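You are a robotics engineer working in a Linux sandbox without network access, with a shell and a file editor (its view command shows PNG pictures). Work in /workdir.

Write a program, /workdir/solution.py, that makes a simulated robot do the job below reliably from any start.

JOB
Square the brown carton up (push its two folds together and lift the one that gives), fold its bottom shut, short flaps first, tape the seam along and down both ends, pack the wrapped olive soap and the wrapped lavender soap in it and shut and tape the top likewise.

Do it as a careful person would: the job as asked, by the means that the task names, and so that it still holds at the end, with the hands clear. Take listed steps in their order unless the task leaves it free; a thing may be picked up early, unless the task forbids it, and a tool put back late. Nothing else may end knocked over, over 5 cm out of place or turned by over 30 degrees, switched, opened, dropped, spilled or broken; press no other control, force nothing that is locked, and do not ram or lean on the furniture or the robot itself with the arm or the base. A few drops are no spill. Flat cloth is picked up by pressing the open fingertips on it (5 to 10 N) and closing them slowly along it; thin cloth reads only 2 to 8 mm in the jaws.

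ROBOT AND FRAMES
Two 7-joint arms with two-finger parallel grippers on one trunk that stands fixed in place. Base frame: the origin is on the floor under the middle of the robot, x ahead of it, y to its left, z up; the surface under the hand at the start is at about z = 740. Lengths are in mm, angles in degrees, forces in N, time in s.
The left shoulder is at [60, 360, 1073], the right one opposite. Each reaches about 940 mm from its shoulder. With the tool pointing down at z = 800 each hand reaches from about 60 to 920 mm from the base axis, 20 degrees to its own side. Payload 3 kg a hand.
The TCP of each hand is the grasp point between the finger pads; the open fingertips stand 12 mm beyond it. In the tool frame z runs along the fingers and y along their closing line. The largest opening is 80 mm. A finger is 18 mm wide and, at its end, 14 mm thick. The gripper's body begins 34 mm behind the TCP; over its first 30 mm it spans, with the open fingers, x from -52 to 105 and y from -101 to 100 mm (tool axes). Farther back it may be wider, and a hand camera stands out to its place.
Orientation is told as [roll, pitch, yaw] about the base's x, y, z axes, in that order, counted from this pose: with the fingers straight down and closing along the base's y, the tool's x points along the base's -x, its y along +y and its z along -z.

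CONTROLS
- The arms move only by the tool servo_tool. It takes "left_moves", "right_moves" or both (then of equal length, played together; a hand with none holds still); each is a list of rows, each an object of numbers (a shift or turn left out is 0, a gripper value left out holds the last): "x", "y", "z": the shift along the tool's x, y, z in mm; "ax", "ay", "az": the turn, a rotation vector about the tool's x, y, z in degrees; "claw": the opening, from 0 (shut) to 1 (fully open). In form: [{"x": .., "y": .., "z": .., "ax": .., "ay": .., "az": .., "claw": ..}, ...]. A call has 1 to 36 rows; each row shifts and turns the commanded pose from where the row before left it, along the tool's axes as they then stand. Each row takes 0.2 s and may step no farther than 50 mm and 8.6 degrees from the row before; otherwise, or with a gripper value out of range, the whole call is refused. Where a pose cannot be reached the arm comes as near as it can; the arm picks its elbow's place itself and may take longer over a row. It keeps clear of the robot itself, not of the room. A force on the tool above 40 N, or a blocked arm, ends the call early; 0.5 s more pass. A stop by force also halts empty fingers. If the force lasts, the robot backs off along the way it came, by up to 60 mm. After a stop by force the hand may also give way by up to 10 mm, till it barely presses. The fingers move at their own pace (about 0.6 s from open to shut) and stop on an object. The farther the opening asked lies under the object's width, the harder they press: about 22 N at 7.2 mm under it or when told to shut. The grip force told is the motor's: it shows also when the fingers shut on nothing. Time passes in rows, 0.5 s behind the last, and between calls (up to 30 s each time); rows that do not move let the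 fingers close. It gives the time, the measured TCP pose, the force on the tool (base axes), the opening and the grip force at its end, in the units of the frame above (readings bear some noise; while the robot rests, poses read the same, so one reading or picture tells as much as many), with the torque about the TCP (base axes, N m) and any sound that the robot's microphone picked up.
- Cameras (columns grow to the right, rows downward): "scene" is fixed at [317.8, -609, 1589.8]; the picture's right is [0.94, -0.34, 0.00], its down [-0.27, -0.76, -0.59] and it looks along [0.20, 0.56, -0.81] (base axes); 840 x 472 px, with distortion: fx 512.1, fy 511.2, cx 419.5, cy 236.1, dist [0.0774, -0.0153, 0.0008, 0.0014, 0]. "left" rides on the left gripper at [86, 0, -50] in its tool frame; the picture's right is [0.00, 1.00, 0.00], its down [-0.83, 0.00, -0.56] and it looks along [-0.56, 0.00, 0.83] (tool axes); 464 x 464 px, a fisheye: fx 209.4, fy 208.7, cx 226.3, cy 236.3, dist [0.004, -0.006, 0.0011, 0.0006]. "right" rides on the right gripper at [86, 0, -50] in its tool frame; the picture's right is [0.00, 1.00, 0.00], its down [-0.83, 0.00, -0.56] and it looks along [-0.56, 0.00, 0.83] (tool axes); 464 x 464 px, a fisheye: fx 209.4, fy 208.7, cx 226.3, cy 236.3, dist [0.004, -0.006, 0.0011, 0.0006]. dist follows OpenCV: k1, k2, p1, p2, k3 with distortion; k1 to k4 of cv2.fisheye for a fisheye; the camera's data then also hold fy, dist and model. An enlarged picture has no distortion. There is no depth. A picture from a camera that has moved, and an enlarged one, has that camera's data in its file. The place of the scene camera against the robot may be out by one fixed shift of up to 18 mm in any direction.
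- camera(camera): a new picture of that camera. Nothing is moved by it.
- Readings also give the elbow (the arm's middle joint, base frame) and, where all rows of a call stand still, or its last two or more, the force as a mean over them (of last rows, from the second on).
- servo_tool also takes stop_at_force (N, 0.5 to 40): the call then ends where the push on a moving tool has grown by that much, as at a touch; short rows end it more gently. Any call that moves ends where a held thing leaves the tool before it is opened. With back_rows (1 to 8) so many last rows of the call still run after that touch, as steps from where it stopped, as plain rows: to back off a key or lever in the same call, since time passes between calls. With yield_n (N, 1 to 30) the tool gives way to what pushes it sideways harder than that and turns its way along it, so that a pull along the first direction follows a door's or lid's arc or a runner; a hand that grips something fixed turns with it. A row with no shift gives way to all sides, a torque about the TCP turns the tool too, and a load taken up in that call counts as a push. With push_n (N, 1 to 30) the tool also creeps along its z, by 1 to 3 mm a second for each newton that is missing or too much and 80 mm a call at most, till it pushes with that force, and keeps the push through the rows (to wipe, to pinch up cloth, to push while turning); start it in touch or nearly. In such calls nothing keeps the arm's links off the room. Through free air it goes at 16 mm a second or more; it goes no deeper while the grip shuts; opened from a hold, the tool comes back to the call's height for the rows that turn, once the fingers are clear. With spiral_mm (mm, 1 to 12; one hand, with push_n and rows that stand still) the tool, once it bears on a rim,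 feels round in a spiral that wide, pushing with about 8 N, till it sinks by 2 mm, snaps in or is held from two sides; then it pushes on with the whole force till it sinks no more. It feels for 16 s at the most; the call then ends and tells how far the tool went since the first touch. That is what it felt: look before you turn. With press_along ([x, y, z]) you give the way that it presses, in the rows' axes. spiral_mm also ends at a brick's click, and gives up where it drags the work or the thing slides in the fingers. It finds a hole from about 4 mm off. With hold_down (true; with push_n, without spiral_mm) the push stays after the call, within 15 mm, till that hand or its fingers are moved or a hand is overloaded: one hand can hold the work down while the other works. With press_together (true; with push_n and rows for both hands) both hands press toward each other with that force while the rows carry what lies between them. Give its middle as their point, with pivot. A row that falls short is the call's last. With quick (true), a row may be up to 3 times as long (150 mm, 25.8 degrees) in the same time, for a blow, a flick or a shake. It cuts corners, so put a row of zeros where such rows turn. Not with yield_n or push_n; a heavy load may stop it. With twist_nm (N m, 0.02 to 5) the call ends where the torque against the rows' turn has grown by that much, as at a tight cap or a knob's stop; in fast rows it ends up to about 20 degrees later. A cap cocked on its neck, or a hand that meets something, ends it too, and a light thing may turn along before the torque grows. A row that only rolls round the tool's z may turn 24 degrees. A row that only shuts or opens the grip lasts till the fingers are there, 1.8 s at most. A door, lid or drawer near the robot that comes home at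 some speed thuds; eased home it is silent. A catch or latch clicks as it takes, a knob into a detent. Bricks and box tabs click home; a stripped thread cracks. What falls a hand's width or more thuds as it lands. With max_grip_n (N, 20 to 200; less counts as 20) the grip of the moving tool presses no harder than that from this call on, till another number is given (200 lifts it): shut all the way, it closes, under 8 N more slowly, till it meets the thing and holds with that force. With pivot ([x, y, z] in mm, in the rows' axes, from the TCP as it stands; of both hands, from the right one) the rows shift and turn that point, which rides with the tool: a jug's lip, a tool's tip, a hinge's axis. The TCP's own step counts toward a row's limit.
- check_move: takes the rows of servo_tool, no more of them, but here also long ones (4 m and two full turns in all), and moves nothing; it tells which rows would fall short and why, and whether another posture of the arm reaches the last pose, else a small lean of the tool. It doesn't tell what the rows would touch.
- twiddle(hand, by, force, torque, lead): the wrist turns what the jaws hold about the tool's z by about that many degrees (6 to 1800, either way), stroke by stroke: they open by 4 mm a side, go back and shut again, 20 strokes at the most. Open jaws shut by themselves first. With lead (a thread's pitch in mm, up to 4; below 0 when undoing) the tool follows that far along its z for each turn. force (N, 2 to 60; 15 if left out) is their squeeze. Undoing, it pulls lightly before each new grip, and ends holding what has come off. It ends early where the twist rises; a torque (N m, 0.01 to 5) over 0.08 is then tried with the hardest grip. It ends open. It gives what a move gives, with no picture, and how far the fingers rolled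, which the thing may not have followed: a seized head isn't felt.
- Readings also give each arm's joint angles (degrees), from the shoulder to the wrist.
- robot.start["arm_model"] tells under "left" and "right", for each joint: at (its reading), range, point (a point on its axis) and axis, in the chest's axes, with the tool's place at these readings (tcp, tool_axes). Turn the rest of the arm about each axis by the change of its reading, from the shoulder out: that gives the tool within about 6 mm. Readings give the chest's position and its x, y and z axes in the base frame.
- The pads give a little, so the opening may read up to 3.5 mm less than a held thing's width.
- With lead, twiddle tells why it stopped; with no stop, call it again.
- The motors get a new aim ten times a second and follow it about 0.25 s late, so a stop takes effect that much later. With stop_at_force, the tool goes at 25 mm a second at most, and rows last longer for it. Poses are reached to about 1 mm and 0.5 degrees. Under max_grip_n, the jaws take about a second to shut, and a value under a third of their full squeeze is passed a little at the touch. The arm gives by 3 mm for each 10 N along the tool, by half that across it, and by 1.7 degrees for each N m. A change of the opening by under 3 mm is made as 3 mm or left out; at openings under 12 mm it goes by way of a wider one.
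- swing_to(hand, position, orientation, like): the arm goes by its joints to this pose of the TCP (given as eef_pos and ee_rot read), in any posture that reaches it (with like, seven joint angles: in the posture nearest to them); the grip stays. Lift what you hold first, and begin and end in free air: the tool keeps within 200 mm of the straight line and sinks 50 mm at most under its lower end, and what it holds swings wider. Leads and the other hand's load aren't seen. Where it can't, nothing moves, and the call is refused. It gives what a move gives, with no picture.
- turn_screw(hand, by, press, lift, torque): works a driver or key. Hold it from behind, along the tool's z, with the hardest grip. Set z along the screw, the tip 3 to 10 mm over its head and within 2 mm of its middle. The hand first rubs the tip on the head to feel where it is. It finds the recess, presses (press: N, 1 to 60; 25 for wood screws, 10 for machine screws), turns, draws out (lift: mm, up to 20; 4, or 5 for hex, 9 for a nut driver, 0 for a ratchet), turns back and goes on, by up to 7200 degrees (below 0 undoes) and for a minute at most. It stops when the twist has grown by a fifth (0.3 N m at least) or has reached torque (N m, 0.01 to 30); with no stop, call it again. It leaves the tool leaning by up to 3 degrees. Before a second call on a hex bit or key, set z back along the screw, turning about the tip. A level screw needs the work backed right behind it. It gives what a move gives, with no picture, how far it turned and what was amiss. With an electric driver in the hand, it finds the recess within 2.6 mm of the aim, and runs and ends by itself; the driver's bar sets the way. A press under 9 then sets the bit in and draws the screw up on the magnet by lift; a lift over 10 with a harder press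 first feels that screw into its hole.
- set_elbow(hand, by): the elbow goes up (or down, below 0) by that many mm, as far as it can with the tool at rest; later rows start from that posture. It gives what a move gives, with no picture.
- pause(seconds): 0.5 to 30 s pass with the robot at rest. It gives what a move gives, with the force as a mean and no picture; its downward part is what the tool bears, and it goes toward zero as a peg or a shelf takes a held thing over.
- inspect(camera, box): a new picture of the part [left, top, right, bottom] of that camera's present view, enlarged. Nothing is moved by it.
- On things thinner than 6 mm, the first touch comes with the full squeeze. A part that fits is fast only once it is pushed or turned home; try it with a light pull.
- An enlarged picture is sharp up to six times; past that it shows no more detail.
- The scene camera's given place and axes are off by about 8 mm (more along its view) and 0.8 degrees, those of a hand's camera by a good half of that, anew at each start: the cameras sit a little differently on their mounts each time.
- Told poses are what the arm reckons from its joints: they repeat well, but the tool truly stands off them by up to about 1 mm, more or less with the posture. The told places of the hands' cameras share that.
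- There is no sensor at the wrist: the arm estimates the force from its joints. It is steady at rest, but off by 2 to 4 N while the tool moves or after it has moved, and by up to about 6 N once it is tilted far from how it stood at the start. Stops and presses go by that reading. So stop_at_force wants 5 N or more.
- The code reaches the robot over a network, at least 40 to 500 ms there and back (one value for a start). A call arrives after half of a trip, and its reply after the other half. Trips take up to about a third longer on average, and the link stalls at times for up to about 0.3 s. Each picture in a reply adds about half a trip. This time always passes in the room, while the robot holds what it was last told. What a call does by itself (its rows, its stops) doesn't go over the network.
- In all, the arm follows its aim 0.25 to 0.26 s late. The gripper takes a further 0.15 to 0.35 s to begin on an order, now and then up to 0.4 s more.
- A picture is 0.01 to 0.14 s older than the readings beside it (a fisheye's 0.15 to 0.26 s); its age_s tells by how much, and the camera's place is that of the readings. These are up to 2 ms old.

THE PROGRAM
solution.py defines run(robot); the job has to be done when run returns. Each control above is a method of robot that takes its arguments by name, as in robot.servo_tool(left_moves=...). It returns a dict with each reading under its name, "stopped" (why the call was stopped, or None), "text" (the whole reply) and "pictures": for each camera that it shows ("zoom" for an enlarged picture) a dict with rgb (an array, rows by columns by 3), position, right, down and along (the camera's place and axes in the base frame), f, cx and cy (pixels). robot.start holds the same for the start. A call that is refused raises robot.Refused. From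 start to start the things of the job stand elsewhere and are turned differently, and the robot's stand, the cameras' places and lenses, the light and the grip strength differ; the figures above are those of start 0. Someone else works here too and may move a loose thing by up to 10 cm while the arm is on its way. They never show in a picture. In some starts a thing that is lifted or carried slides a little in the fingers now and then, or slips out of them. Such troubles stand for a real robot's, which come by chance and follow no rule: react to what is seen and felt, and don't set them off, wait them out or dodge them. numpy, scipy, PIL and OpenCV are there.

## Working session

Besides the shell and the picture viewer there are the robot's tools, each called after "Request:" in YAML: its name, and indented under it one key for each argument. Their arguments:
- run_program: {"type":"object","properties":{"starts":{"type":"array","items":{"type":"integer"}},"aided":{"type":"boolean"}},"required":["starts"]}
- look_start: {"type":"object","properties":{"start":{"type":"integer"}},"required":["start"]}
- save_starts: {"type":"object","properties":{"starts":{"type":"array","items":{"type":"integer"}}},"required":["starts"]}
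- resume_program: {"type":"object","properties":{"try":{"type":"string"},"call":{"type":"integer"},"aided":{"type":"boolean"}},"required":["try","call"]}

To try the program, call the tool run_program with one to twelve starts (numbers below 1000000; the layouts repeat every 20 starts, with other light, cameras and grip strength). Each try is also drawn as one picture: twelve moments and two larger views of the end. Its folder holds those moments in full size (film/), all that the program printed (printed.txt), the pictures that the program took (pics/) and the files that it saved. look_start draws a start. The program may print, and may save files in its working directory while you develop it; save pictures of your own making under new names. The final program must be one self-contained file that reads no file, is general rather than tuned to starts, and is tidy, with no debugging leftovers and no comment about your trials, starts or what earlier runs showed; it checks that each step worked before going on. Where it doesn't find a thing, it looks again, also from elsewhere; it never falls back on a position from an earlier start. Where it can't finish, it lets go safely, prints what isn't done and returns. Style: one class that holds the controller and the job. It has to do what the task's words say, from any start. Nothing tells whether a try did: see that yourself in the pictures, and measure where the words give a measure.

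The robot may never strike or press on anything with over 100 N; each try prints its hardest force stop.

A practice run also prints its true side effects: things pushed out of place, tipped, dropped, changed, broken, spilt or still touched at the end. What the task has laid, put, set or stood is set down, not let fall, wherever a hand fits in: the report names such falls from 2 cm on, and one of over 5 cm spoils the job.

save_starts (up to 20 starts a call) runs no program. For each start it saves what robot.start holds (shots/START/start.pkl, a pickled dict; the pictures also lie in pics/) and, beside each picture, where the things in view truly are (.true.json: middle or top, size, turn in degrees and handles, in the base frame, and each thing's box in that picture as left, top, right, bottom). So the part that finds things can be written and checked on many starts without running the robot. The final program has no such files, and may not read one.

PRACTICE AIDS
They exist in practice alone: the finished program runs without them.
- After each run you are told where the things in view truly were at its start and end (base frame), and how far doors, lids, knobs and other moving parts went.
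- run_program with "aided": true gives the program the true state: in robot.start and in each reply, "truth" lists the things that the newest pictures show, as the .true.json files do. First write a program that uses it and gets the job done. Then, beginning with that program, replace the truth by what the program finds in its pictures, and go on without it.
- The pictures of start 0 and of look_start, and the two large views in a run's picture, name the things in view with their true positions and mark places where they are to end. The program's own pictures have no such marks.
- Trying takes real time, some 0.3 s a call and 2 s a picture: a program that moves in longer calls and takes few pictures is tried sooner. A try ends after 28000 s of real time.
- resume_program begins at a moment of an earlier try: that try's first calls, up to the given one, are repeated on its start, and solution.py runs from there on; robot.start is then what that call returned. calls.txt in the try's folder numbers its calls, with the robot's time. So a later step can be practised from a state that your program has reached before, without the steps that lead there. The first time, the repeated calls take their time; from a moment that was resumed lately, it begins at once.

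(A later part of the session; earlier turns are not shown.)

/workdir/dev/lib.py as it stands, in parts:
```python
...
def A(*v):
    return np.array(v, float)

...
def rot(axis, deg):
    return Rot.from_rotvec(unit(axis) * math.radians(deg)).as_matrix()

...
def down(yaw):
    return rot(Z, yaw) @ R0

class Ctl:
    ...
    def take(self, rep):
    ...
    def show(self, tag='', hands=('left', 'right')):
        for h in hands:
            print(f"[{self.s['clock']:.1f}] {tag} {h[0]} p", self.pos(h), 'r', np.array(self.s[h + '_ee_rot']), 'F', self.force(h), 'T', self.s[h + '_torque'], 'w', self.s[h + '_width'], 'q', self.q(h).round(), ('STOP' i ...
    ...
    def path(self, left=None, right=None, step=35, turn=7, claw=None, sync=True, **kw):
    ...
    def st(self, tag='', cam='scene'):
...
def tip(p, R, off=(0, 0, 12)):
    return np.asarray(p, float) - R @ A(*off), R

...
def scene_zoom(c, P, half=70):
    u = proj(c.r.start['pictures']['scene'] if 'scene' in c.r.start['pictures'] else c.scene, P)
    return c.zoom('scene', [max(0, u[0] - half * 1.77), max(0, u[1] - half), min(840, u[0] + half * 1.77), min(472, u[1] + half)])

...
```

Request:
resume_program:
  try: "010_start3"
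  call: 69
  aided: true

```text
start 3: the program ran to its end; ended at 168 s after 11 calls; force stops 3, the hardest at 44 N; side effects: none; picture: runs/015_start3/film.png
truly, at the start (base frame, mm): brown carton middle [635.0, -75.0, 742.0], turned -90.0 degrees; wrapped olive soap middle [596.0, 251.0, 760.0], turned 125.0 degrees; brown carton inside top [590.0, -75.0, 818.0], turned -90.0 degrees; wrapped lavender soap middle [749.0, 149.0, 760.0], turned -112.0 degrees; brown carton back bottom flap middle [546.0, -225.0, 751.0], turned to 0.0 degrees (shut 90.0, open 0.0); brown carton back wall middle [635.0, -225.0, 751.0], turned to 178.0 degrees (shut 90.0, open 0.0); brown carton right bottom flap middle [550.0, -260.0, 744.0], turned to -0.0 degrees (shut 90.0, open 0.0); brown carton right wall middle [635.0, -260.0, 744.0], turned to 2.0 degrees (shut 90.0, open 0.0); brown carton front bottom flap middle [546.0, -75.0, 742.0], turned to 0.0 degrees (shut 90.0, open 0.0); brown carton back top flap middle [724.0, -225.0, 751.0], turned to 0.0 degrees (shut 90.0, open 0.0); brown carton left bottom flap middle [550.0, -40.0, 748.0], turned to 0.0 degrees (shut 90.0, open 0.0); brown carton left wall middle [635.0, -40.0, 748.0], turned to 2.0 degrees (shut 90.0, open 0.0); brown carton right top flap middle [720.0, -260.0, 744.0], turned to -0.0 degrees (shut 90.0, open 0.0); brown carton front top flap middle [724.0, -75.0, 742.0], turned to 0.0 degrees (shut 90.0, open 0.0); brown carton left top flap middle [720.0, -40.0, 748.0], turned to 0.0 degrees (shut 90.0, open 0.0); red tape gun middle [689.0, -486.0, 769.0], turned 10.0 degrees
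truly, at the end (base frame, mm): brown carton middle [539.0, -128.0, 866.0], turned -89.0 degrees; wrapped olive soap middle [596.0, 251.0, 760.0], turned 125.0 degrees; wrapped lavender soap middle [749.0, 149.0, 760.0], turned -112.0 degrees; brown carton right bottom flap middle [618.0, -240.0, 951.0], turned to 0.0 degrees (shut 90.0, open 0.0); brown carton left bottom flap middle [613.0, -16.0, 951.0], turned to 0.0 degrees (shut 90.0, open 0.0); brown carton right wall middle [618.0, -240.0, 866.0], turned to 88.7 degrees (shut 90.0, open 0.0); brown carton left wall middle [613.0, -16.0, 866.0], turned to 88.7 degrees (shut 90.0, open 0.0); brown carton back bottom flap middle [692.0, -128.0, 955.0], turned to 0.0 degrees (shut 90.0, open 0.0); brown carton front bottom flap middle [539.0, -128.0, 955.0], turned to 0.2 degrees (shut 90.0, open 0.0); brown carton right top flap middle [618.0, -240.0, 782.0], turned to -0.0 degrees (shut 90.0, open 0.0); brown carton left top flap middle [613.0, -16.0, 782.0], turned to 0.0 degrees (shut 90.0, open 0.0); brown carton back wall middle [692.0, -128.0, 866.0], turned to 91.3 degrees (shut 90.0, open 0.0); red tape gun middle [689.0, -486.0, 769.0], turned 10.0 degrees; brown carton back top flap middle [692.0, -128.0, 778.0], turned to 0.0 degrees (shut 90.0, open 0.0); brown carton front top flap middle [540.0, -128.0, 778.0], turned to 1.6 degrees (shut 90.0, open 0.0)
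truly, parts that move: brown carton back bottom flap turns from 90 (shut) to 0 (open) degrees: 0 at the start, 0 to 0 on the way, 0 at the end; brown carton back wall turns from 90 (shut) to 0 (open) degrees: 178 at the start, 45 to 178 on the way, 91.3 at the end; brown carton right bottom flap turns from 90 (shut) to 0 (open) degrees: -0 at the start, -0 to -0 on the way, 0 at the end; brown carton right wall turns from 90 (shut) to 0 (open) degrees: 2 at the start, 2 to 135 on the way, 88.7 at the end; brown carton front bottom flap turns from 90 (shut) to 0 (open) degrees: 0 at the start, 0 to 0.2 on the way, 0.2 at the end; brown carton back top flap turns from 90 (shut) to 0 (open) degrees: 0 at the start, 0 to 0 on the way, 0 at the end; brown carton left bottom flap turns from 90 (shut) to 0 (open) degrees: 0 at the start, 0 to 0 on the way, 0 at the end; brown carton left wall turns from 90 (shut) to 0 (open) degrees: 2 at the start, 2 to 135 on the way, 88.7 at the end
0.3]  l p [631.3  16.6 830.4] r [ -0.3 -54.8 -89.9] F [ 1.8 -1.1  2.4] T [0.23, 0.07, -0.09] w 0.0 q [ -17.   51.   46.  109.   50.   26. -123.] 
[150.3]  r p [ 631.8 -268.   831.1] r [90.5 65.2  0.3] F [-3.3 -2.2  1.4] T [0.35, 0.14, -0.68] w 80.0 q [-20.  50.   9. 103.  74.  91.   3.] 
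[152.6] pinch l p [632.8   2.  830.7] r [ -0.3 -54.6 -89.6] F [0.6 7.1 2.2] T [0.21, 0.12, 0.1] w 0.0 q [ -15.   51.   46.  108.   50.   25. -122.] 
[152.6] pinch r p [ 631.9 -253.5  830.8] r [90.4 65.2  0. ] F [ -3.7 -10.7   0.7] T [0.61, 0.02, -0.5] w 80.0 q [-19.  50.  10. 104.  76.  89.   3.] 
[158.7] turned l p [633.    0.7 910.9] r [ -0.3 -54.7 -89.6] F [1.7 7.3 1.9] T [0.16, 0.06, -0.04] w 0.0 q [ -18.   41.   48.  110.   50.   29. -115.] 
[158.7] turned r p [ 632.3 -254.4  910.9] r [-89.5  24.9 179.9] F [-1.  -9.7 -0.2] T [0.11, 0.09, -0.47] w 80.0 q [-17.  39.   6. 110.  78.  92.  97.] 
[159] turned: C [540.0, -128.0, 897.0] yaw -89.0 tilt 87 in None walls R89 B91 L89 | bottom l0 r-0 f0 b0 | top l0 r-0 f0 b0 | F [1.7 7.3 1.9] [-1.  -9.7 -0.2]
[161.8] down l p [633.5   1.1 876.7] r [ -0.3 -54.8 -89.7] F [1.6 8.1 5.4] T [0.33, 0.07, -0.01] w 0.0 q [ -16.   45.   46.  109.   51.   27. -119.] 
[161.8] down r p [ 631.9 -254.   875.6] r [-89.9  24.6 179.7] F [ -2.8 -10.5   2.2] T [0.26, 0.2, -0.39] w 80.0 q [-16.  44.   6. 107.  78.  92.  95.] 
[167] free: C [539.0, -128.0, 866.0] yaw -89.0 tilt 90 in None walls R89 B91 L89 | bottom l0 r0 f0 b0 | top l0 r-0 f2 b0 | F [ 1.3  0.1 -0.3] [-1.3 -0.3  1.3]
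brown carton [539.0, -128.0, 866.0] None [220.0, 101.0, 4.0] [816.0, 917.0]
brown carton right bottom flap [618.0, -240.0, 951.0] [618.0, -240.0, 913.0] None None
brown carton left bottom flap [613.0, -16.0, 951.0] [613.0, -16.0, 913.0] None None
brown carton right wall [618.0, -240.0, 866.0] [543.0, -238.0, 866.0] None None
brown carton left wall [613.0, -16.0, 866.0] [688.0, -18.0, 866.0] None None
brown carton back bottom flap [692.0, -128.0, 955.0] [692.0, -128.0, 917.0] None None
brown carton front bottom flap [539.0, -128.0, 955.0] [539.0, -128.0, 917.0] None None
brown carton right top flap [618.0, -240.0, 782.0] [618.0, -240.0, 820.0] None None
brown carton left top flap [613.0, -16.0, 782.0] [613.0, -16.0, 820.0] None None
brown carton back wall [692.0, -128.0, 866.0] [693.0, -238.0, 866.0] None None
brown carton back top flap [692.0, -128.0, 778.0] [692.0, -128.0, 816.0] None None
brown carton front top flap [540.0, -128.0, 778.0] [539.0, -128.0, 816.0] None None
```

```bash
cd /workdir && ls && cat dev/lib.py && cat dev/e1.py && ls runs | tail -20
```

```text
dev
pics
runs
shots
solution.py
start0
tmp
import math, time, json
import numpy as np
import cv2
from scipy.spatial.transform import Rotation as Rot

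R0 = np.diag([-1.0, 1.0, -1.0])
X, Y, Z = np.eye(3)
np.set_printoptions(precision=1, suppress=True, linewidth=170)

def A(*v):
    return np.array(v, float)

def unit(v):
    v = np.asarray(v, float)
    return v / np.linalg.norm(v)

def rot(axis, deg):
    return Rot.from_rotvec(unit(axis) * math.radians(deg)).as_matrix()

def from_rpy(rpy):
    return Rot.from_euler('xyz', rpy, degrees=True).as_matrix() @ R0

def to_rpy(R):
    return Rot.from_matrix(R @ R0).as_euler('xyz', degrees=True)

def frame(z, x):
    z = unit(z); x = unit(np.asarray(x, float) - np.dot(x, z) * z)
    return np.column_stack([x, np.cross(z, x), z])

def down(yaw):
    return rot(Z, yaw) @ R0

class Ctl:
    def __init__(self, robot):
        self.r = robot
        self.s = dict(robot.start)
        self.truth = {}
        self.take(robot.start)
        self.cmd = {h: (self.pos(h), self.ori(h)) for h in ('left', 'right')}
    def take(self, rep):
        self.s.update({k: v for k, v in rep.items()})
        for ln in rep.get('text', '').split('\n'):
            if ln and not ln.startswith(('clock', 'left_', 'right_', 'chest', 'left joints', 'right joints', 'stopped', 'taken', 'stops so far')) and 'times; it has' not in ln: print('   >>', ln[:200])
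        t = rep.get('truth')
        if t:
            things = t['things'] if isinstance(t, dict) else t
            for x in things: self.truth[x['name']] = x
        return rep
    def pos(self, h): return np.array(self.s[h + '_eef_pos'], float)
    def ori(self, h): return from_rpy(self.s[h + '_ee_rot'])
    def force(self, h): return np.array(self.s[h + '_wrist_force'], float)
    def q(self, h): return np.array(self.s[h + '_joint angles'], float)
    def show(self, tag='', hands=('left', 'right')):
        for h in hands:
            print(f"[{self.s['clock']:.1f}] {tag} {h[0]} p", self.pos(h), 'r', np.array(self.s[h + '_ee_rot']), 'F', self.force(h), 'T', self.s[h + '_torque'], 'w', self.s[h + '_width'], 'q', self.q(h).round(), ('STOP' if self.s.get('stopped') else ''))
    def rows(self, h, poses, claw=None):
        p, R = self.cmd[h]; out = []
        for w in poses:
            q, Q = w[0], w[1]
            d = R.T @ (q - p); a = Rot.from_matrix(R.T @ Q).as_rotvec(degrees=True)
            row = dict(zip(('x', 'y', 'z', 'ax', 'ay', 'az'), map(float, [*d, *a])))
            if claw is not None: row['claw'] = float(claw)
            out.append(row); p, R = q, Q
        return out
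    def seg(self, a, b, n):
        rv = Rot.from_matrix(a[1].T @ b[1]).as_rotvec()
        return [(a[0] + (b[0] - a[0]) * k / n, a[1] @ Rot.from_rotvec(rv * k / n).as_matrix()) for k in range(1, n + 1)]
    def path(self, left=None, right=None, step=35, turn=7, claw=None, sync=True, **kw):
        ways = {h: w for h, w in (('left', left), ('right', right)) if w is not None}
        if sync:
            for h in ways: self.cmd[h] = (self.pos(h), self.ori(h))
        cur = dict(self.cmd); poses = {h: [] for h in ways}
        for i in range(len(next(iter(ways.values())))):
            n = 1; tgt = {}
            for h in ways:
                p, R = ways[h][i]
                tgt[h] = (cur[h][0] if p is None else np.asarray(p, float), cur[h][1] if R is None else R)
                n = max(n, math.ceil(np.linalg.norm(tgt[h][0] - cur[h][0]) / step), math.ceil(np.degrees(Rot.from_matrix(cur[h][1].T @ tgt[h][1]).magnitude()) / turn))
            for h in ways:
                poses[h] += self.seg(cur[h], tgt[h], n); cur[h] = tgt[h]
        N = len(next(iter(poses.values())))
        for k in range(0, N, 36):
            args = {h + '_moves': self.rows(h, poses[h][k:k + 36], claw) for h in ways}
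            rep = self.take(self.r.servo_tool(**args, **kw))
            for h in ways: self.cmd[h] = poses[h][k:k + 36][-1]
            if rep['stopped']:
                for h in ways: self.cmd[h] = (self.pos(h), self.ori(h))
                print('   stopped:', rep['stopped'][:90])
                break
        return rep
    def go(self, h, p=None, R=None, **kw):
        return self.path(**{h: [(p, R)]}, **kw)
    def grip(self, h, mm, **kw):
        return self.take(self.r.servo_tool(**{h + '_moves': [{'claw': mm / 80.0}] + [{}] * 2}, **kw))
    def cam(self, c):
        return self.take(self.r.camera(camera=c))['pictures'][c]
    def zoom(self, c, box):
        return self.take(self.r.inspect(camera=c, box=[int(b) for b in box]))['pictures']['zoom']
    def look(self, h, target, dist, along, xhint):
        """put camera so it looks along 'along' at target"""
        Rc = frame(along, xhint) @ frame([-0.56, 0, 0.83], [0.83, 0, 0.56]).T
        c = np.asarray(target, float) - unit(along) * dist
        return c - Rc @ A(86, 0, -50), Rc
    def st(self, tag='', cam='scene'):
        self.truth = {}
        self.cam(cam); T = self.truth
        g = lambda n: T.get('brown carton ' + n, {}).get('now', float('nan'))
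        c = T.get('brown carton', {})
        s = f"[{self.s['clock']:.0f}] {tag}: C {c.get('centre')} yaw {c.get('yaw')} tilt {c.get('tilt')} in {T.get('brown carton inside', {}).get('top')} walls R{g('right wall'):.0f} B{g('back wall'):.0f} L{g('left wall'):.0f}"
        for e in ('bottom', 'top'):
            s += f" | {e} " + ' '.join(f"{w[0]}{g(w + ' ' + e + ' flap'):.0f}" for w in ('left', 'right', 'front', 'back'))
        print(s, '| F', self.force('left'), self.force('right'))
        return T

def tip(p, R, off=(0, 0, 12)):
    return np.asarray(p, float) - R @ A(*off), R

def proj(p, P):
    d = np.asarray(P, float) - p['position']
    v = np.array([d @ p['right'], d @ p['down'], d @ p['along']])
    if p.get('model') == 'fisheye':
        u, _ = cv2.fisheye.projectPoints(v.reshape(1, 1, 3), np.zeros(3), np.zeros(3), np.array([[p['f'], 0, p['cx']], [0, p['fy'], p['cy']], [0, 0, 1.0]]), np.array(p['dist'], float))
    else:
        u, _ = cv2.projectPoints(v.reshape(1, 1, 3), np.zeros(3), np.zeros(3), np.array([[p['f'], 0, p['cx']], [0, p.get('fy', p['f']), p['cy']], [0, 0, 1.0]]), np.array(p.get('dist', [0, 0, 0, 0, 0]), float))
    return u.ravel()

def scene_zoom(c, P, half=70):
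    u = proj(c.r.start['pictures']['scene'] if 'scene' in c.r.start['pictures'] else c.scene, P)
    return c.zoom('scene', [max(0, u[0] - half * 1.77), max(0, u[1] - half), min(840, u[0] + half * 1.77), min(472, u[1] + half)])

def gun_state(c, tag, cam='right'):
    c.truth = {}; c.cam(cam); g = c.truth.get('red tape gun')
    if g:
        R = c.ori('right'); p = c.pos('right')
        print(tag, 'centre', R.T @ (g['centre'] - p), 'handle', R.T @ (g['handles'][0] - p), 'F', c.force('right'), 'T', c.s['right_torque'], 'w', c.s['right_width'], [k for k in c.truth if 'tape' in k and 'gun' not in k])
def run(robot):
    c = Ctl(robot)
    O = A(639.5, -128, 819)
    def RRf(roll, tilt): return rot(X, -tilt) @ rot(Y, roll) @ frame(Y, Z)
    RL = frame(rot(X, 35) @ -Y, -Z)
    offL = (-9, 0, 12)
    c.take(robot.servo_tool(left_moves=[{'claw': 0}] * 3, right_moves=[{'claw': 1}] * 3))
    c.go('right', c.pos('right') + A(0, -60, 60))
    def hands(O, gap, roll, tilt=0):
        R = rot(Y, roll + 25) @ rot(Y, -25) @ frame(Y, Z)
        R = R @ rot(Y, 0)
        return tip(O + Y * (113.5 + gap), RL, offL), tip(O - Y * (113.5 + gap), R)
    l, r = hands(O + Z * 120, 60, -25); c.path(left=[l], right=[r]); c.show()
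    O = O + A(-8, 0, 12)
    l, r = hands(O, 15, -25); c.path(left=[l], right=[r], step=10); c.show()
    l, r = hands(O, -4, -25); c.path(left=[l], right=[r], step=3, sync=False); c.show('pinch')
    ws = [hands(O + Z * 80, -4, -25)] + [hands(O + Z * 80, -4, a) for a in range(-20, 66, 5)]
    c.path(left=[w[0] for w in ws], right=[w[1] for w in ws], step=10, sync=False); c.show('turned'); c.st('turned')
    l, r = hands(A(O[0], O[1], 740 + 128 + 8), -4, 65); c.path(left=[l], right=[r], step=4, sync=False); c.show('down')
    l, r = hands(A(O[0], O[1], 740 + 128 + 8), 20, 65); c.path(left=[l], right=[r], step=4, sync=False)
    l, r = hands(A(O[0], O[1], 1020), 100, 65); c.path(left=[l], right=[r], step=15, sync=False)
    T = c.st('free')
    for k, v in T.items():
        if 'carton' in k: print(k, v.get('centre'), v.get('pivot'), v.get('size'), v.get('foot_top_z'))
002_start3
003_start19
004_start3
005_start3
006_start3
007_start3
008_start3
009_start3
010_start3
011_start3
012_start3
013_start3
014_start3
015_start3
```

```bash
cd /workdir && cat dev/vt.py dev/kin.py dev/m.py; ls shots shots/3 shots/3/pics; cat shots/3/pics/000_scene.true.json
```

```text
import json, cv2, numpy as np
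np.set_printoptions(precision=1, suppress=True, linewidth=170)
def load(path):
    path = path[:-4] if path.endswith('.png') else path
    p = json.load(open(path + '.json'))
    p = {k: (np.array(v, float) if isinstance(v, list) else v) for k, v in p.items()}
    p['rgb'] = cv2.imread(path + '.png')[:, :, ::-1].copy()
    return p
def project(p, P):
    P = np.asarray(P, float); d = P - p['position']
    x, y, z = d @ p['right'], d @ p['down'], d @ p['along']
    k = p.get('dist')
    if p.get('model') == 'fisheye':
        r = np.hypot(x, y) + 1e-9; t = np.arctan2(r, z)
        s = t * (1 + k[0] * t**2 + k[1] * t**4 + k[2] * t**6 + k[3] * t**8) / r
        a, b = x * s, y * s
    else:
        z = np.where(z > 1, z, 1e-3); a, b = x / z, y / z
        if k is not None:
            r2 = np.minimum(a * a + b * b, 4); g = 1 + k[0] * r2 + k[1] * r2**2 + k[4] * r2**3
            a, b = a * g + 2 * k[2] * a * b + k[3] * (r2 + 2 * a * a), b * g + k[2] * (r2 + 2 * b * b) + 2 * k[3] * a * b
    return np.stack([p['f'] * a + p['cx'], p.get('fy', p['f']) * b + p['cy']], -1)
def ray(p, uv):
    uv = np.asarray(uv, float).reshape(-1, 1, 2)
    K = np.array([[p['f'], 0, p['cx']], [0, p.get('fy', p['f']), p['cy']], [0, 0, 1]])
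    if p.get('model') == 'fisheye': n = cv2.fisheye.undistortPoints(uv, K, p['dist'])
    else: n = cv2.undistortPoints(uv, K, p.get('dist', np.zeros(5)))
    n = n.reshape(-1, 2)
    d = n[:, :1] * p['right'] + n[:, 1:] * p['down'] + p['along']
    return d / np.linalg.norm(d, axis=1, keepdims=True)
def tri(obs):
    M = np.zeros((3, 3)); b = np.zeros(3)
    for p, uv in obs:
        d = ray(p, uv)[0]; Q = np.eye(3) - np.outer(d, d); M += Q; b += Q @ p['position']
    x = np.linalg.solve(M, b)
    return x, [float(np.round(np.linalg.norm(np.cross(x - p['position'], ray(p, uv)[0])), 1)) for p, uv in obs]
def ortho(p, o, u, v, ur, vr, s=2.0, grid=20):
    """image: columns along u, rows along -v"""
    a = np.arange(ur[0], ur[1], 1 / s); b = np.arange(vr[1], vr[0], -1 / s)
    P = np.asarray(o, float) + a[None, :, None] * np.asarray(u, float) + b[:, None, None] * np.asarray(v, float)
    m = project(p, P).astype(np.float32)
    im = cv2.remap(p['rgb'], m[..., 0], m[..., 1], cv2.INTER_CUBIC)[:, :, ::-1].copy()
    if grid:
        ov = im.copy()
        for g in range(int(np.ceil(ur[0] / grid) * grid), int(ur[1]), grid):
            x = int((g - ur[0]) * s); cv2.line(ov, (x, 0), (x, im.shape[0]), (255, 255, 255), 1); cv2.putText(im, str(g), (x + 1, 10), 0, 0.35, (0, 255, 255), 1)
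        for g in range(int(np.ceil(vr[0] / grid) * grid), int(vr[1]), grid):
            y = int((vr[1] - g) * s); cv2.line(ov, (0, y), (im.shape[1], y), (255, 255, 255), 1); cv2.putText(im, str(g), (1, y - 2), 0, 0.35, (0, 255, 255), 1)
        im = cv2.addWeighted(im, 0.75, ov, 0.25, 0)
    return im
import pickle, numpy as np
from scipy.spatial.transform import Rotation as Rot
_s = pickle.load(open('/workdir/shots/0/start.pkl', 'rb'))
class Arm:
    def __init__(s, hand, start=_s):
        m = start['arm_model'][hand]; s.at = np.array(m['at']); s.rng = np.array(m['range'])
        c = np.array(start['chest position'])
        s.pt = np.array(m['point']) + c; s.ax = np.array(m['axis']); s.tcp = np.array(m['tcp']) + c; s.R = np.array(m['tool_axes']).T
        s.ax /= np.linalg.norm(s.ax, axis=1, keepdims=True)
    def fk(s, q):
        R = np.eye(3); t = np.zeros(3); P = []; Ax = []
        Js = Rot.from_rotvec(s.ax * np.radians(q - s.at)[:, None]).as_matrix()
        for i in range(7):
            P.append(R @ s.pt[i] + t); Ax.append(R @ s.ax[i])
            t = t + R @ (s.pt[i] - Js[i] @ s.pt[i]); R = R @ Js[i]
        return R @ s.tcp + t, R @ s.R, np.array(P), np.array(Ax)
    def ik(s, p, R, q0, it=60, pull=0.3):
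        q = np.array(q0, float); mid = s.rng.mean(1); half = (s.rng[:, 1] - s.rng[:, 0]) / 2
        for k in range(it):
            x, Q, P, Ax = s.fk(q)
            e = np.r_[(p - x) / 300, Rot.from_matrix(R @ Q.T).as_rotvec()]
            J = np.vstack([np.cross(Ax, x - P).T / 300, Ax.T])
            Ji = J.T @ np.linalg.inv(J @ J.T + 1e-4 * np.eye(6))
            g = -((q - mid) / half) ** 5 * pull * (k < it - 8)
            dq = Ji @ e + (np.eye(7) - Ji @ J) @ g
            dq *= min(1, 0.3 / (np.abs(dq).max() + 1e-9))
            q = np.clip(q + np.degrees(dq), s.rng[:, 0], s.rng[:, 1])
        x, Q, P, _ = s.fk(q)
        return q, np.linalg.norm(p - x) + 300 * Rot.from_matrix(R @ Q.T).magnitude(), P
    def margin(s, q): return np.minimum(q - s.rng[:, 0], s.rng[:, 1] - q)
import sys,cv2,numpy as np
# usage: m.py out cols height files...
out,cols,h=sys.argv[1],int(sys.argv[2]),int(sys.argv[3])
ims=[]
for f in sys.argv[4:]:
    im=cv2.imread(f); s=h/im.shape[0]
    im=cv2.resize(im,None,fx=s,fy=s,interpolation=cv2.INTER_AREA if s<1 else cv2.INTER_CUBIC)[:h]
    cv2.putText(im,f.split('/')[-1][:-4],(5,18),0,0.6,(0,255,255),2)
    ims.append(im)
w=max(i.shape[1] for i in ims)
ims=[np.pad(i,((0,h-i.shape[0]),(0,w-i.shape[1]),(0,0))) for i in ims]
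while len(ims)%cols: ims.append(np.zeros_like(ims[0]))
cv2.imwrite(out,np.vstack([np.hstack(ims[j:j+cols]) for j in range(0,len(ims),cols)]),[cv2.IMWRITE_JPEG_QUALITY,88])
shots:
0
1
10
11
12
13
14
15
16
17
18
19
2
3
4
5
6
7
8
9

shots/3:
pics
start.pkl

shots/3/pics:
000_left.json
000_left.png
000_left.true.json
000_right.json
000_right.png
000_right.true.json
000_scene.json
000_scene.png
000_scene.true.json
{"time_s": 0.0, "things": [{"name": "brown carton", "centre": [635.0, -75.0, 742.0], "size": [220.0, 101.0, 4.0], "yaw": -90.0, "tilt": 0, "foot_top_z": [740.0, 743.0]}, {"name": "wrapped olive soap", "centre": [596.0, 251.0, 760.0], "size": [120.0, 52.0, 40.0], "yaw": 125.0, "tilt": 0, "foot_top_z": [740.0, 780.0], "box": [285, 211, 357, 250]}, {"name": "brown carton inside", "top": [590.0, -75.0, 818.0], "size": [208.0, 138.0], "yaw": -90.0}, {"name": "wrapped lavender soap", "centre": [749.0, 149.0, 760.0], "size": [120.0, 52.0, 40.0], "yaw": -112.0, "tilt": 0, "foot_top_z": [740.0, 780.0], "box": [398, 199, 444, 251]}, {"name": "brown carton back bottom flap", "centre": [546.0, -225.0, 751.0], "handles": [[517.0, -260.0, 751.0]], "moves": "turns", "axis": [0.0, -1.0, 0.0], "pivot": [584.0, -225.0, 751.0], "now": 0.0, "shut_open": [90.0, 0.0], "box": [414, 338, 580, 469]}, {"name": "brown carton back wall", "centre": [635.0, -225.0, 751.0], "moves": "turns", "axis": [-1.0, 0.0, 0.0], "pivot": [635.0, -335.0, 749.0], "now": 178.0, "shut_open": [90.0, 0.0], "box": [452, 308, 632, 434]}, {"name": "brown carton right bottom flap", "centre": [550.0, -260.0, 744.0], "handles": [[520.0, -236.0, 744.0]], "moves": "turns", "axis": [0.0, 1.0, -0.03], "pivot": [588.0, -260.0, 744.0], "now": -0.0, "shut_open": [90.0, 0.0], "box": [452, 396, 581, 469]}, {"name": "brown carton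 right wall", "centre": [635.0, -260.0, 744.0], "moves": "turns", "axis": [-1.0, 0.0, 0.0], "pivot": [635.0, -185.0, 743.0], "now": 2.0, "shut_open": [90.0, 0.0], "box": [583, 394, 629, 435]}, {"name": "brown carton front bottom flap", "centre": [546.0, -75.0, 742.0], "handles": [[516.0, -39.0, 742.0]], "moves": "turns", "axis": [0.0, 1.0, 0.0], "pivot": [584.0, -75.0, 742.0], "now": 0.0, "shut_open": [90.0, 0.0], "box": [351, 314, 451, 396]}, {"name": "brown carton back top flap", "centre": [724.0, -225.0, 751.0], "handles": [[754.0, -225.0, 751.0]], "moves": "turns", "axis": [0.0, 1.0, 0.0], "pivot": [686.0, -225.0, 751.0], "now": 0.0, "shut_open": [90.0, 0.0], "box": [503, 289, 661, 389]}, {"name": "brown carton left bottom flap", "centre": [550.0, -40.0, 748.0], "handles": [[520.0, -64.0, 749.0]], "moves": "turns", "axis": [0.0, -1.0, 0.03], "pivot": [588.0, -40.0, 748.0], "now": 0.0, "shut_open": [90.0, 0.0], "box": [352, 293, 454, 360]}, {"name": "brown carton left wall", "centre": [635.0, -40.0, 748.0], "moves": "turns", "axis": [-1.0, 0.0, 0.0], "pivot": [635.0, -115.0, 749.0], "now": 2.0, "shut_open": [90.0, 0.0], "box": [390, 269, 499, 336]}, {"name": "brown carton right top flap", "centre": [720.0, -260.0, 744.0], "handles": [[750.0, -260.0, 744.0]], "moves": "turns", "axis": [0.0, -1.0, 0.03], "pivot": [682.0, -260.0, 744.0], "now": -0.0, "shut_open": [90.0, 0.0], "box": [629, 365, 658, 390]}, {"name": "brown carton front top flap", "centre": [724.0, -75.0, 742.0], "handles": [[754.0, -75.0, 742.0]], "moves": "turns", "axis": [0.0, -1.0, 0.0], "pivot": [686.0, -75.0, 742.0], "now": 0.0, "shut_open": [90.0, 0.0], "box": [501, 290, 531, 308]}, {"name": "brown carton left top flap", "centre": [720.0, -40.0, 748.0], "handles": [[750.0, -40.0, 748.0]], "moves": "turns",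 "axis": [0.0, 1.0, -0.03], "pivot": [682.0, -40.0, 748.0], "now": 0.0, "shut_open": [90.0, 0.0], "box": [435, 254, 531, 308]}, {"name": "red tape gun", "centre": [689.0, -486.0, 769.0], "size": [307.0, 125.0, 58.0], "yaw": 10.0, "tilt": 0, "foot_top_z": [740.0, 798.0], "handles": [[600.0, -519.0, 769.0]], "box": [702, 377, 856, 482]}]}
```

```bash
cd /workdir && ls runs/015_start3 runs/015_start3/film; tail -5 runs/015_start3/calls.txt; cat runs/015_start3/printed.txt | tail -30
```

```text
runs/015_start3:
calls.txt
film
film.png
pics
printed.txt
solution.py

runs/015_start3/film:
00_73s.png
01_78s.png
02_86s.png
03_97s.png
04_103s.png
05_114s.png
06_139s.png
07_140s.png
08_150s.png
09_159s.png
10_167s.png
11_168s.png
76 159.0 s camera
77 161.8 s servo_tool
78 163.9 s servo_tool
79 166.9 s servo_tool
80 167.3 s camera
[147.1]  l p [639.   60.2 939.3] r [  0.4 -55.1 -90.4] F [ 1.3 -0.4  1.3] T [0.08, 0.33, -0.15] w 0.0 q [ -25.   35.   48.  114.   51.   36. -117.] 
[147.1]  r p [ 639.5 -314.1  938.9] r [89.4 65.  -0.4] F [-1.8 -2.2  1.3] T [0.37, 0.0, -0.31] w 80.0 q [-23.  38.   7. 106.  73.  96.  11.] 
[150.3]  l p [631.3  16.6 830.4] r [ -0.3 -54.8 -89.9] F [ 1.8 -1.1  2.4] T [0.23, 0.07, -0.09] w 0.0 q [ -17.   51.   46.  109.   50.   26. -123.] 
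[150.3]  r p [ 631.8 -268.   831.1] r [90.5 65.2  0.3] F [-3.3 -2.2  1.4] T [0.35, 0.14, -0.68] w 80.0 q [-20.  50.   9. 103.  74.  91.   3.] 
[152.6] pinch l p [632.8   2.  830.7] r [ -0.3 -54.6 -89.6] F [0.6 7.1 2.2] T [0.21, 0.12, 0.1] w 0.0 q [ -15.   51.   46.  108.   50.   25. -122.] 
[152.6] pinch r p [ 631.9 -253.5  830.8] r [90.4 65.2  0. ] F [ -3.7 -10.7   0.7] T [0.61, 0.02, -0.5] w 80.0 q [-19.  50.  10. 104.  76.  89.   3.] 
[158.7] turned l p [633.    0.7 910.9] r [ -0.3 -54.7 -89.6] F [1.7 7.3 1.9] T [0.16, 0.06, -0.04] w 0.0 q [ -18.   41.   48.  110.   50.   29. -115.] 
[158.7] turned r p [ 632.3 -254.4  910.9] r [-89.5  24.9 179.9] F [-1.  -9.7 -0.2] T [0.11, 0.09, -0.47] w 80.0 q [-17.  39.   6. 110.  78.  92.  97.] 
[159] turned: C [540.0, -128.0, 897.0] yaw -89.0 tilt 87 in None walls R89 B91 L89 | bottom l0 r-0 f0 b0 | top l0 r-0 f0 b0 | F [1.7 7.3 1.9] [-1.  -9.7 -0.2]
[161.8] down l p [633.5   1.1 876.7] r [ -0.3 -54.8 -89.7] F [1.6 8.1 5.4] T [0.33, 0.07, -0.01] w 0.0 q [ -16.   45.   46.  109.   51.   27. -119.] 
[161.8] down r p [ 631.9 -254.   875.6] r [-89.9  24.6 179.7] F [ -2.8 -10.5   2.2] T [0.26, 0.2, -0.39] w 80.0 q [-16.  44.   6. 107.  78.  92.  95.] 
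[167] free: C [539.0, -128.0, 866.0] yaw -89.0 tilt 90 in None walls R89 B91 L89 | bottom l0 r0 f0 b0 | top l0 r-0 f2 b0 | F [ 1.3  0.1 -0.3] [-1.3 -0.3  1.3]
brown carton [539.0, -128.0, 866.0] None [220.0, 101.0, 4.0] [816.0, 917.0]
brown carton right bottom flap [618.0, -240.0, 951.0] [618.0, -240.0, 913.0] None None
brown carton left bottom flap [613.0, -16.0, 951.0] [613.0, -16.0, 913.0] None None
brown carton right wall [618.0, -240.0, 866.0] [543.0, -238.0, 866.0] None None
brown carton left wall [613.0, -16.0, 866.0] [688.0, -18.0, 866.0] None None
brown carton back bottom flap [692.0, -128.0, 955.0] [692.0, -128.0, 917.0] None None
brown carton front bottom flap [539.0, -128.0, 955.0] [539.0, -128.0, 917.0] None None
brown carton right top flap [618.0, -240.0, 782.0] [618.0, -240.0, 820.0] None None
brown carton left top flap [613.0, -16.0, 782.0] [613.0, -16.0, 820.0] None None
brown carton back wall [692.0, -128.0, 866.0] [693.0, -238.0, 866.0] None None
brown carton back top flap [692.0, -128.0, 778.0] [692.0, -128.0, 816.0] None None
brown carton front top flap [540.0, -128.0, 778.0] [539.0, -128.0, 816.0] None None
```

View /workdir/start0/pics/000_scene.png

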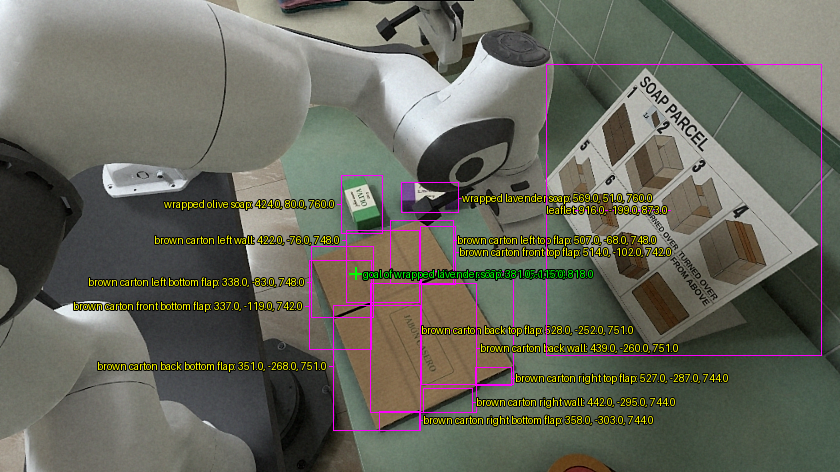

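View /workdir/runs/015_start3/film.png

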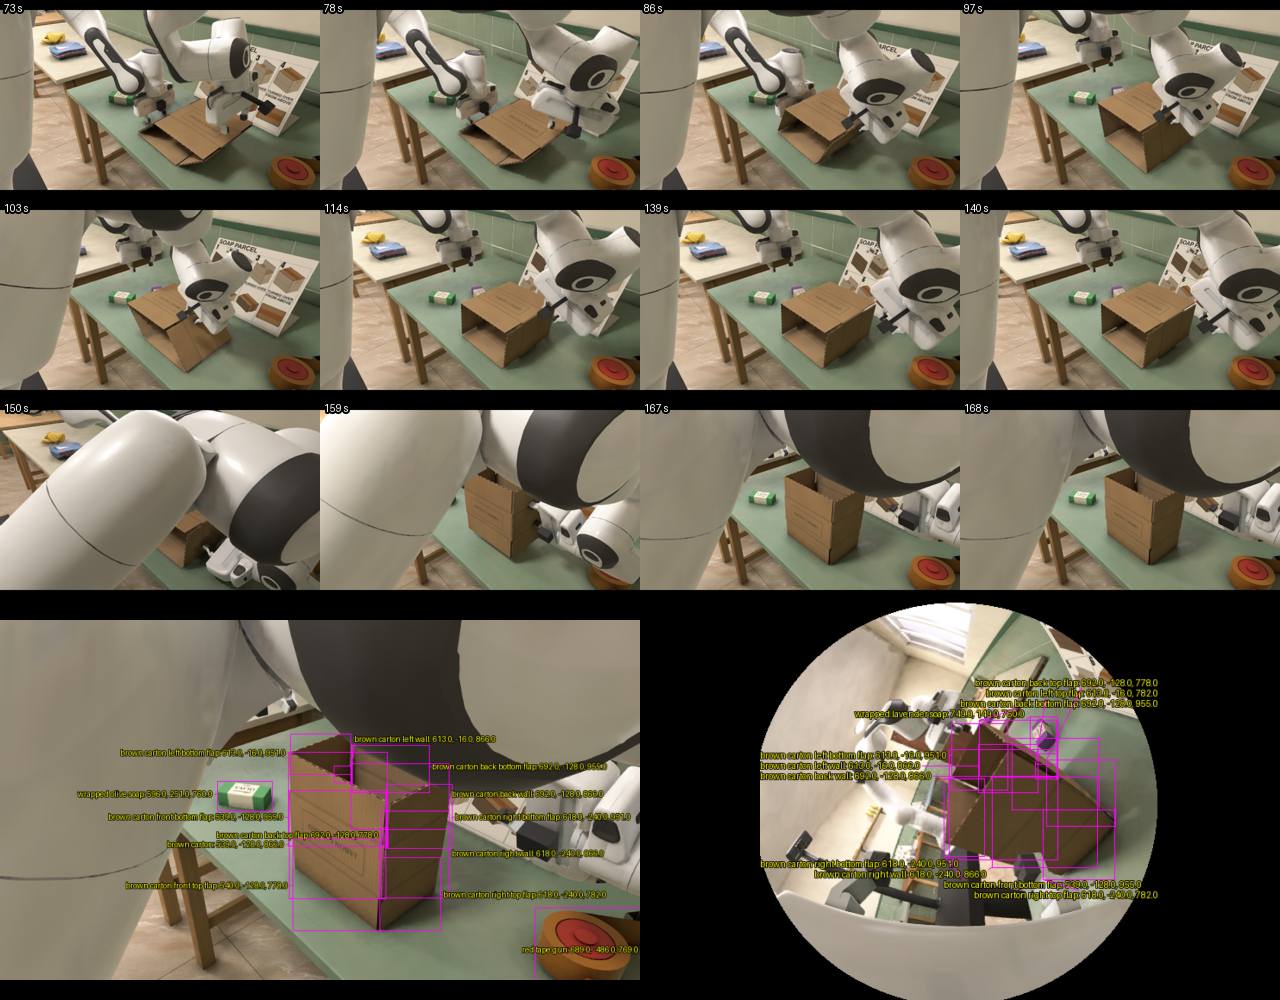

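```bash
cd /workdir && ls tmp pics | head -80; for r in runs/*; do echo $r $(ls $r/pics | grep -c png); done
```

```text
pics:

tmp:
a.jpg
b.jpg
sc0.jpg
sc12.jpg
sc18.jpg
sc6.jpg
t.py
runs/002_start3 13
runs/003_start19 22
runs/004_start3 15
runs/005_start3 10
runs/006_start3 8
runs/007_start3 11
runs/008_start3 7
runs/009_start3 10
runs/010_start3 11
runs/011_start3 10
runs/012_start3 13
runs/013_start3 5
runs/014_start3 6
runs/015_start3 3
```

```bash
cd /workdir && ls runs/002_start3/pics runs/003_start19/pics | grep png | tr '\n' ' '; python3 dev/m.py tmp/a.jpg 4 400 runs/002_start3/pics/*.png
```

```text
000_left.png 000_right.png 000_scene.png 001_zoom.png 003_right.png 006_right.png 007_zoom.png 009_right.png 010_zoom.png 013_right.png 014_zoom.png 017_right.png 018_zoom.png 000_left.png 000_right.png 000_scene.png 002_right.png 004_right.png 005_zoom.png 006_zoom.png 007_zoom.png 008_zoom.png 010_zoom.png 014_right.png 015_zoom.png 018_right.png 019_zoom.png 021_right.png 022_zoom.png 025_right.png 026_zoom.png 028_right.png 029_zoom.png 032_right.png 033_zoom.png 
```

View /workdir/tmp/a.jpg

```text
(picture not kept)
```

```bash
cd /workdir && cat > dev/e1.py <<'EOF'
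def run(robot):
    c = Ctl(robot)
    O = A(615.5, -128, 913)
    c.take(robot.servo_tool(left_moves=[{'claw': 0}] * 3, right_moves=[{'claw': 0}] * 3))
    def hands(e, z, t, x=30):
        return tip(O + A(x, e, z), rot(X, -t) @ down(0)), tip(O + A(x, -e, z), rot(X, t) @ down(0))
    l, r = hands(190, 170, 45); c.path(left=[l], right=[r]); c.show()
    l, r = hands(135, 62, 45); c.path(left=[l], right=[r], step=15); c.st('pre')
    def arc(a, rad=60):
        s, k = math.sin(math.radians(a)), math.cos(math.radians(a))
        return 110 - rad * s + 10 * k, rad * k + 10 * s
    for a0, a1, t in ((0, 20, 45), (20, 45, 45), (45, 70, 45), (70, 90, 45)):
        ws = [hands(*arc(a), t) for a in np.linspace(a0, a1, 5)]
        c.path(left=[w[0] for w in ws], right=[w[1] for w in ws], step=8); c.st(f'a{a1}')
    scene_zoom(c, O, 90)
    ws = [hands(*arc(a), 45) for a in np.linspace(90, 10, 8)]
    c.path(left=[w[0] for w in ws], right=[w[1] for w in ws], step=10); c.st('released')
    ws = [hands(*arc(a), 45) for a in np.linspace(10, 90, 8)]
    c.path(left=[w[0] for w in ws], right=[w[1] for w in ws], step=10)
    for a in (100, 110, 120):
        l, r = hands(*arc(a), 45); c.path(left=[l], right=[r], step=4, stop_at_force=10); c.st(f'a{a}')
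    l, r = hands(150, 130, 45); c.path(left=[l], right=[r], step=10); c.st('released')
EOF
sed -i 's/c.r.start\[.pictures.\]\[.scene.\] if .scene. in c.r.start\[.pictures.\] else c.scene/c.scene/; s/return self.take(self.r.camera(camera=c))\[.pictures.\]\[c\]/p = self.take(self.r.camera(camera=c))["pictures"][c]\n        if c == "scene": self.scene = p\n        return p/' dev/lib.py; grep -n "scene" dev/lib.py; cat dev/lib.py dev/e1.py > solution.py
```

```text
97:        if c == "scene": self.scene = p
106:    def st(self, tag='', cam='scene'):
129:def scene_zoom(c, P, half=70):
130:    u = proj(c.scene, P)
131:    return c.zoom('scene', [max(0, u[0] - half * 1.77), max(0, u[1] - half), min(840, u[0] + half * 1.77), min(472, u[1] + half)])
```

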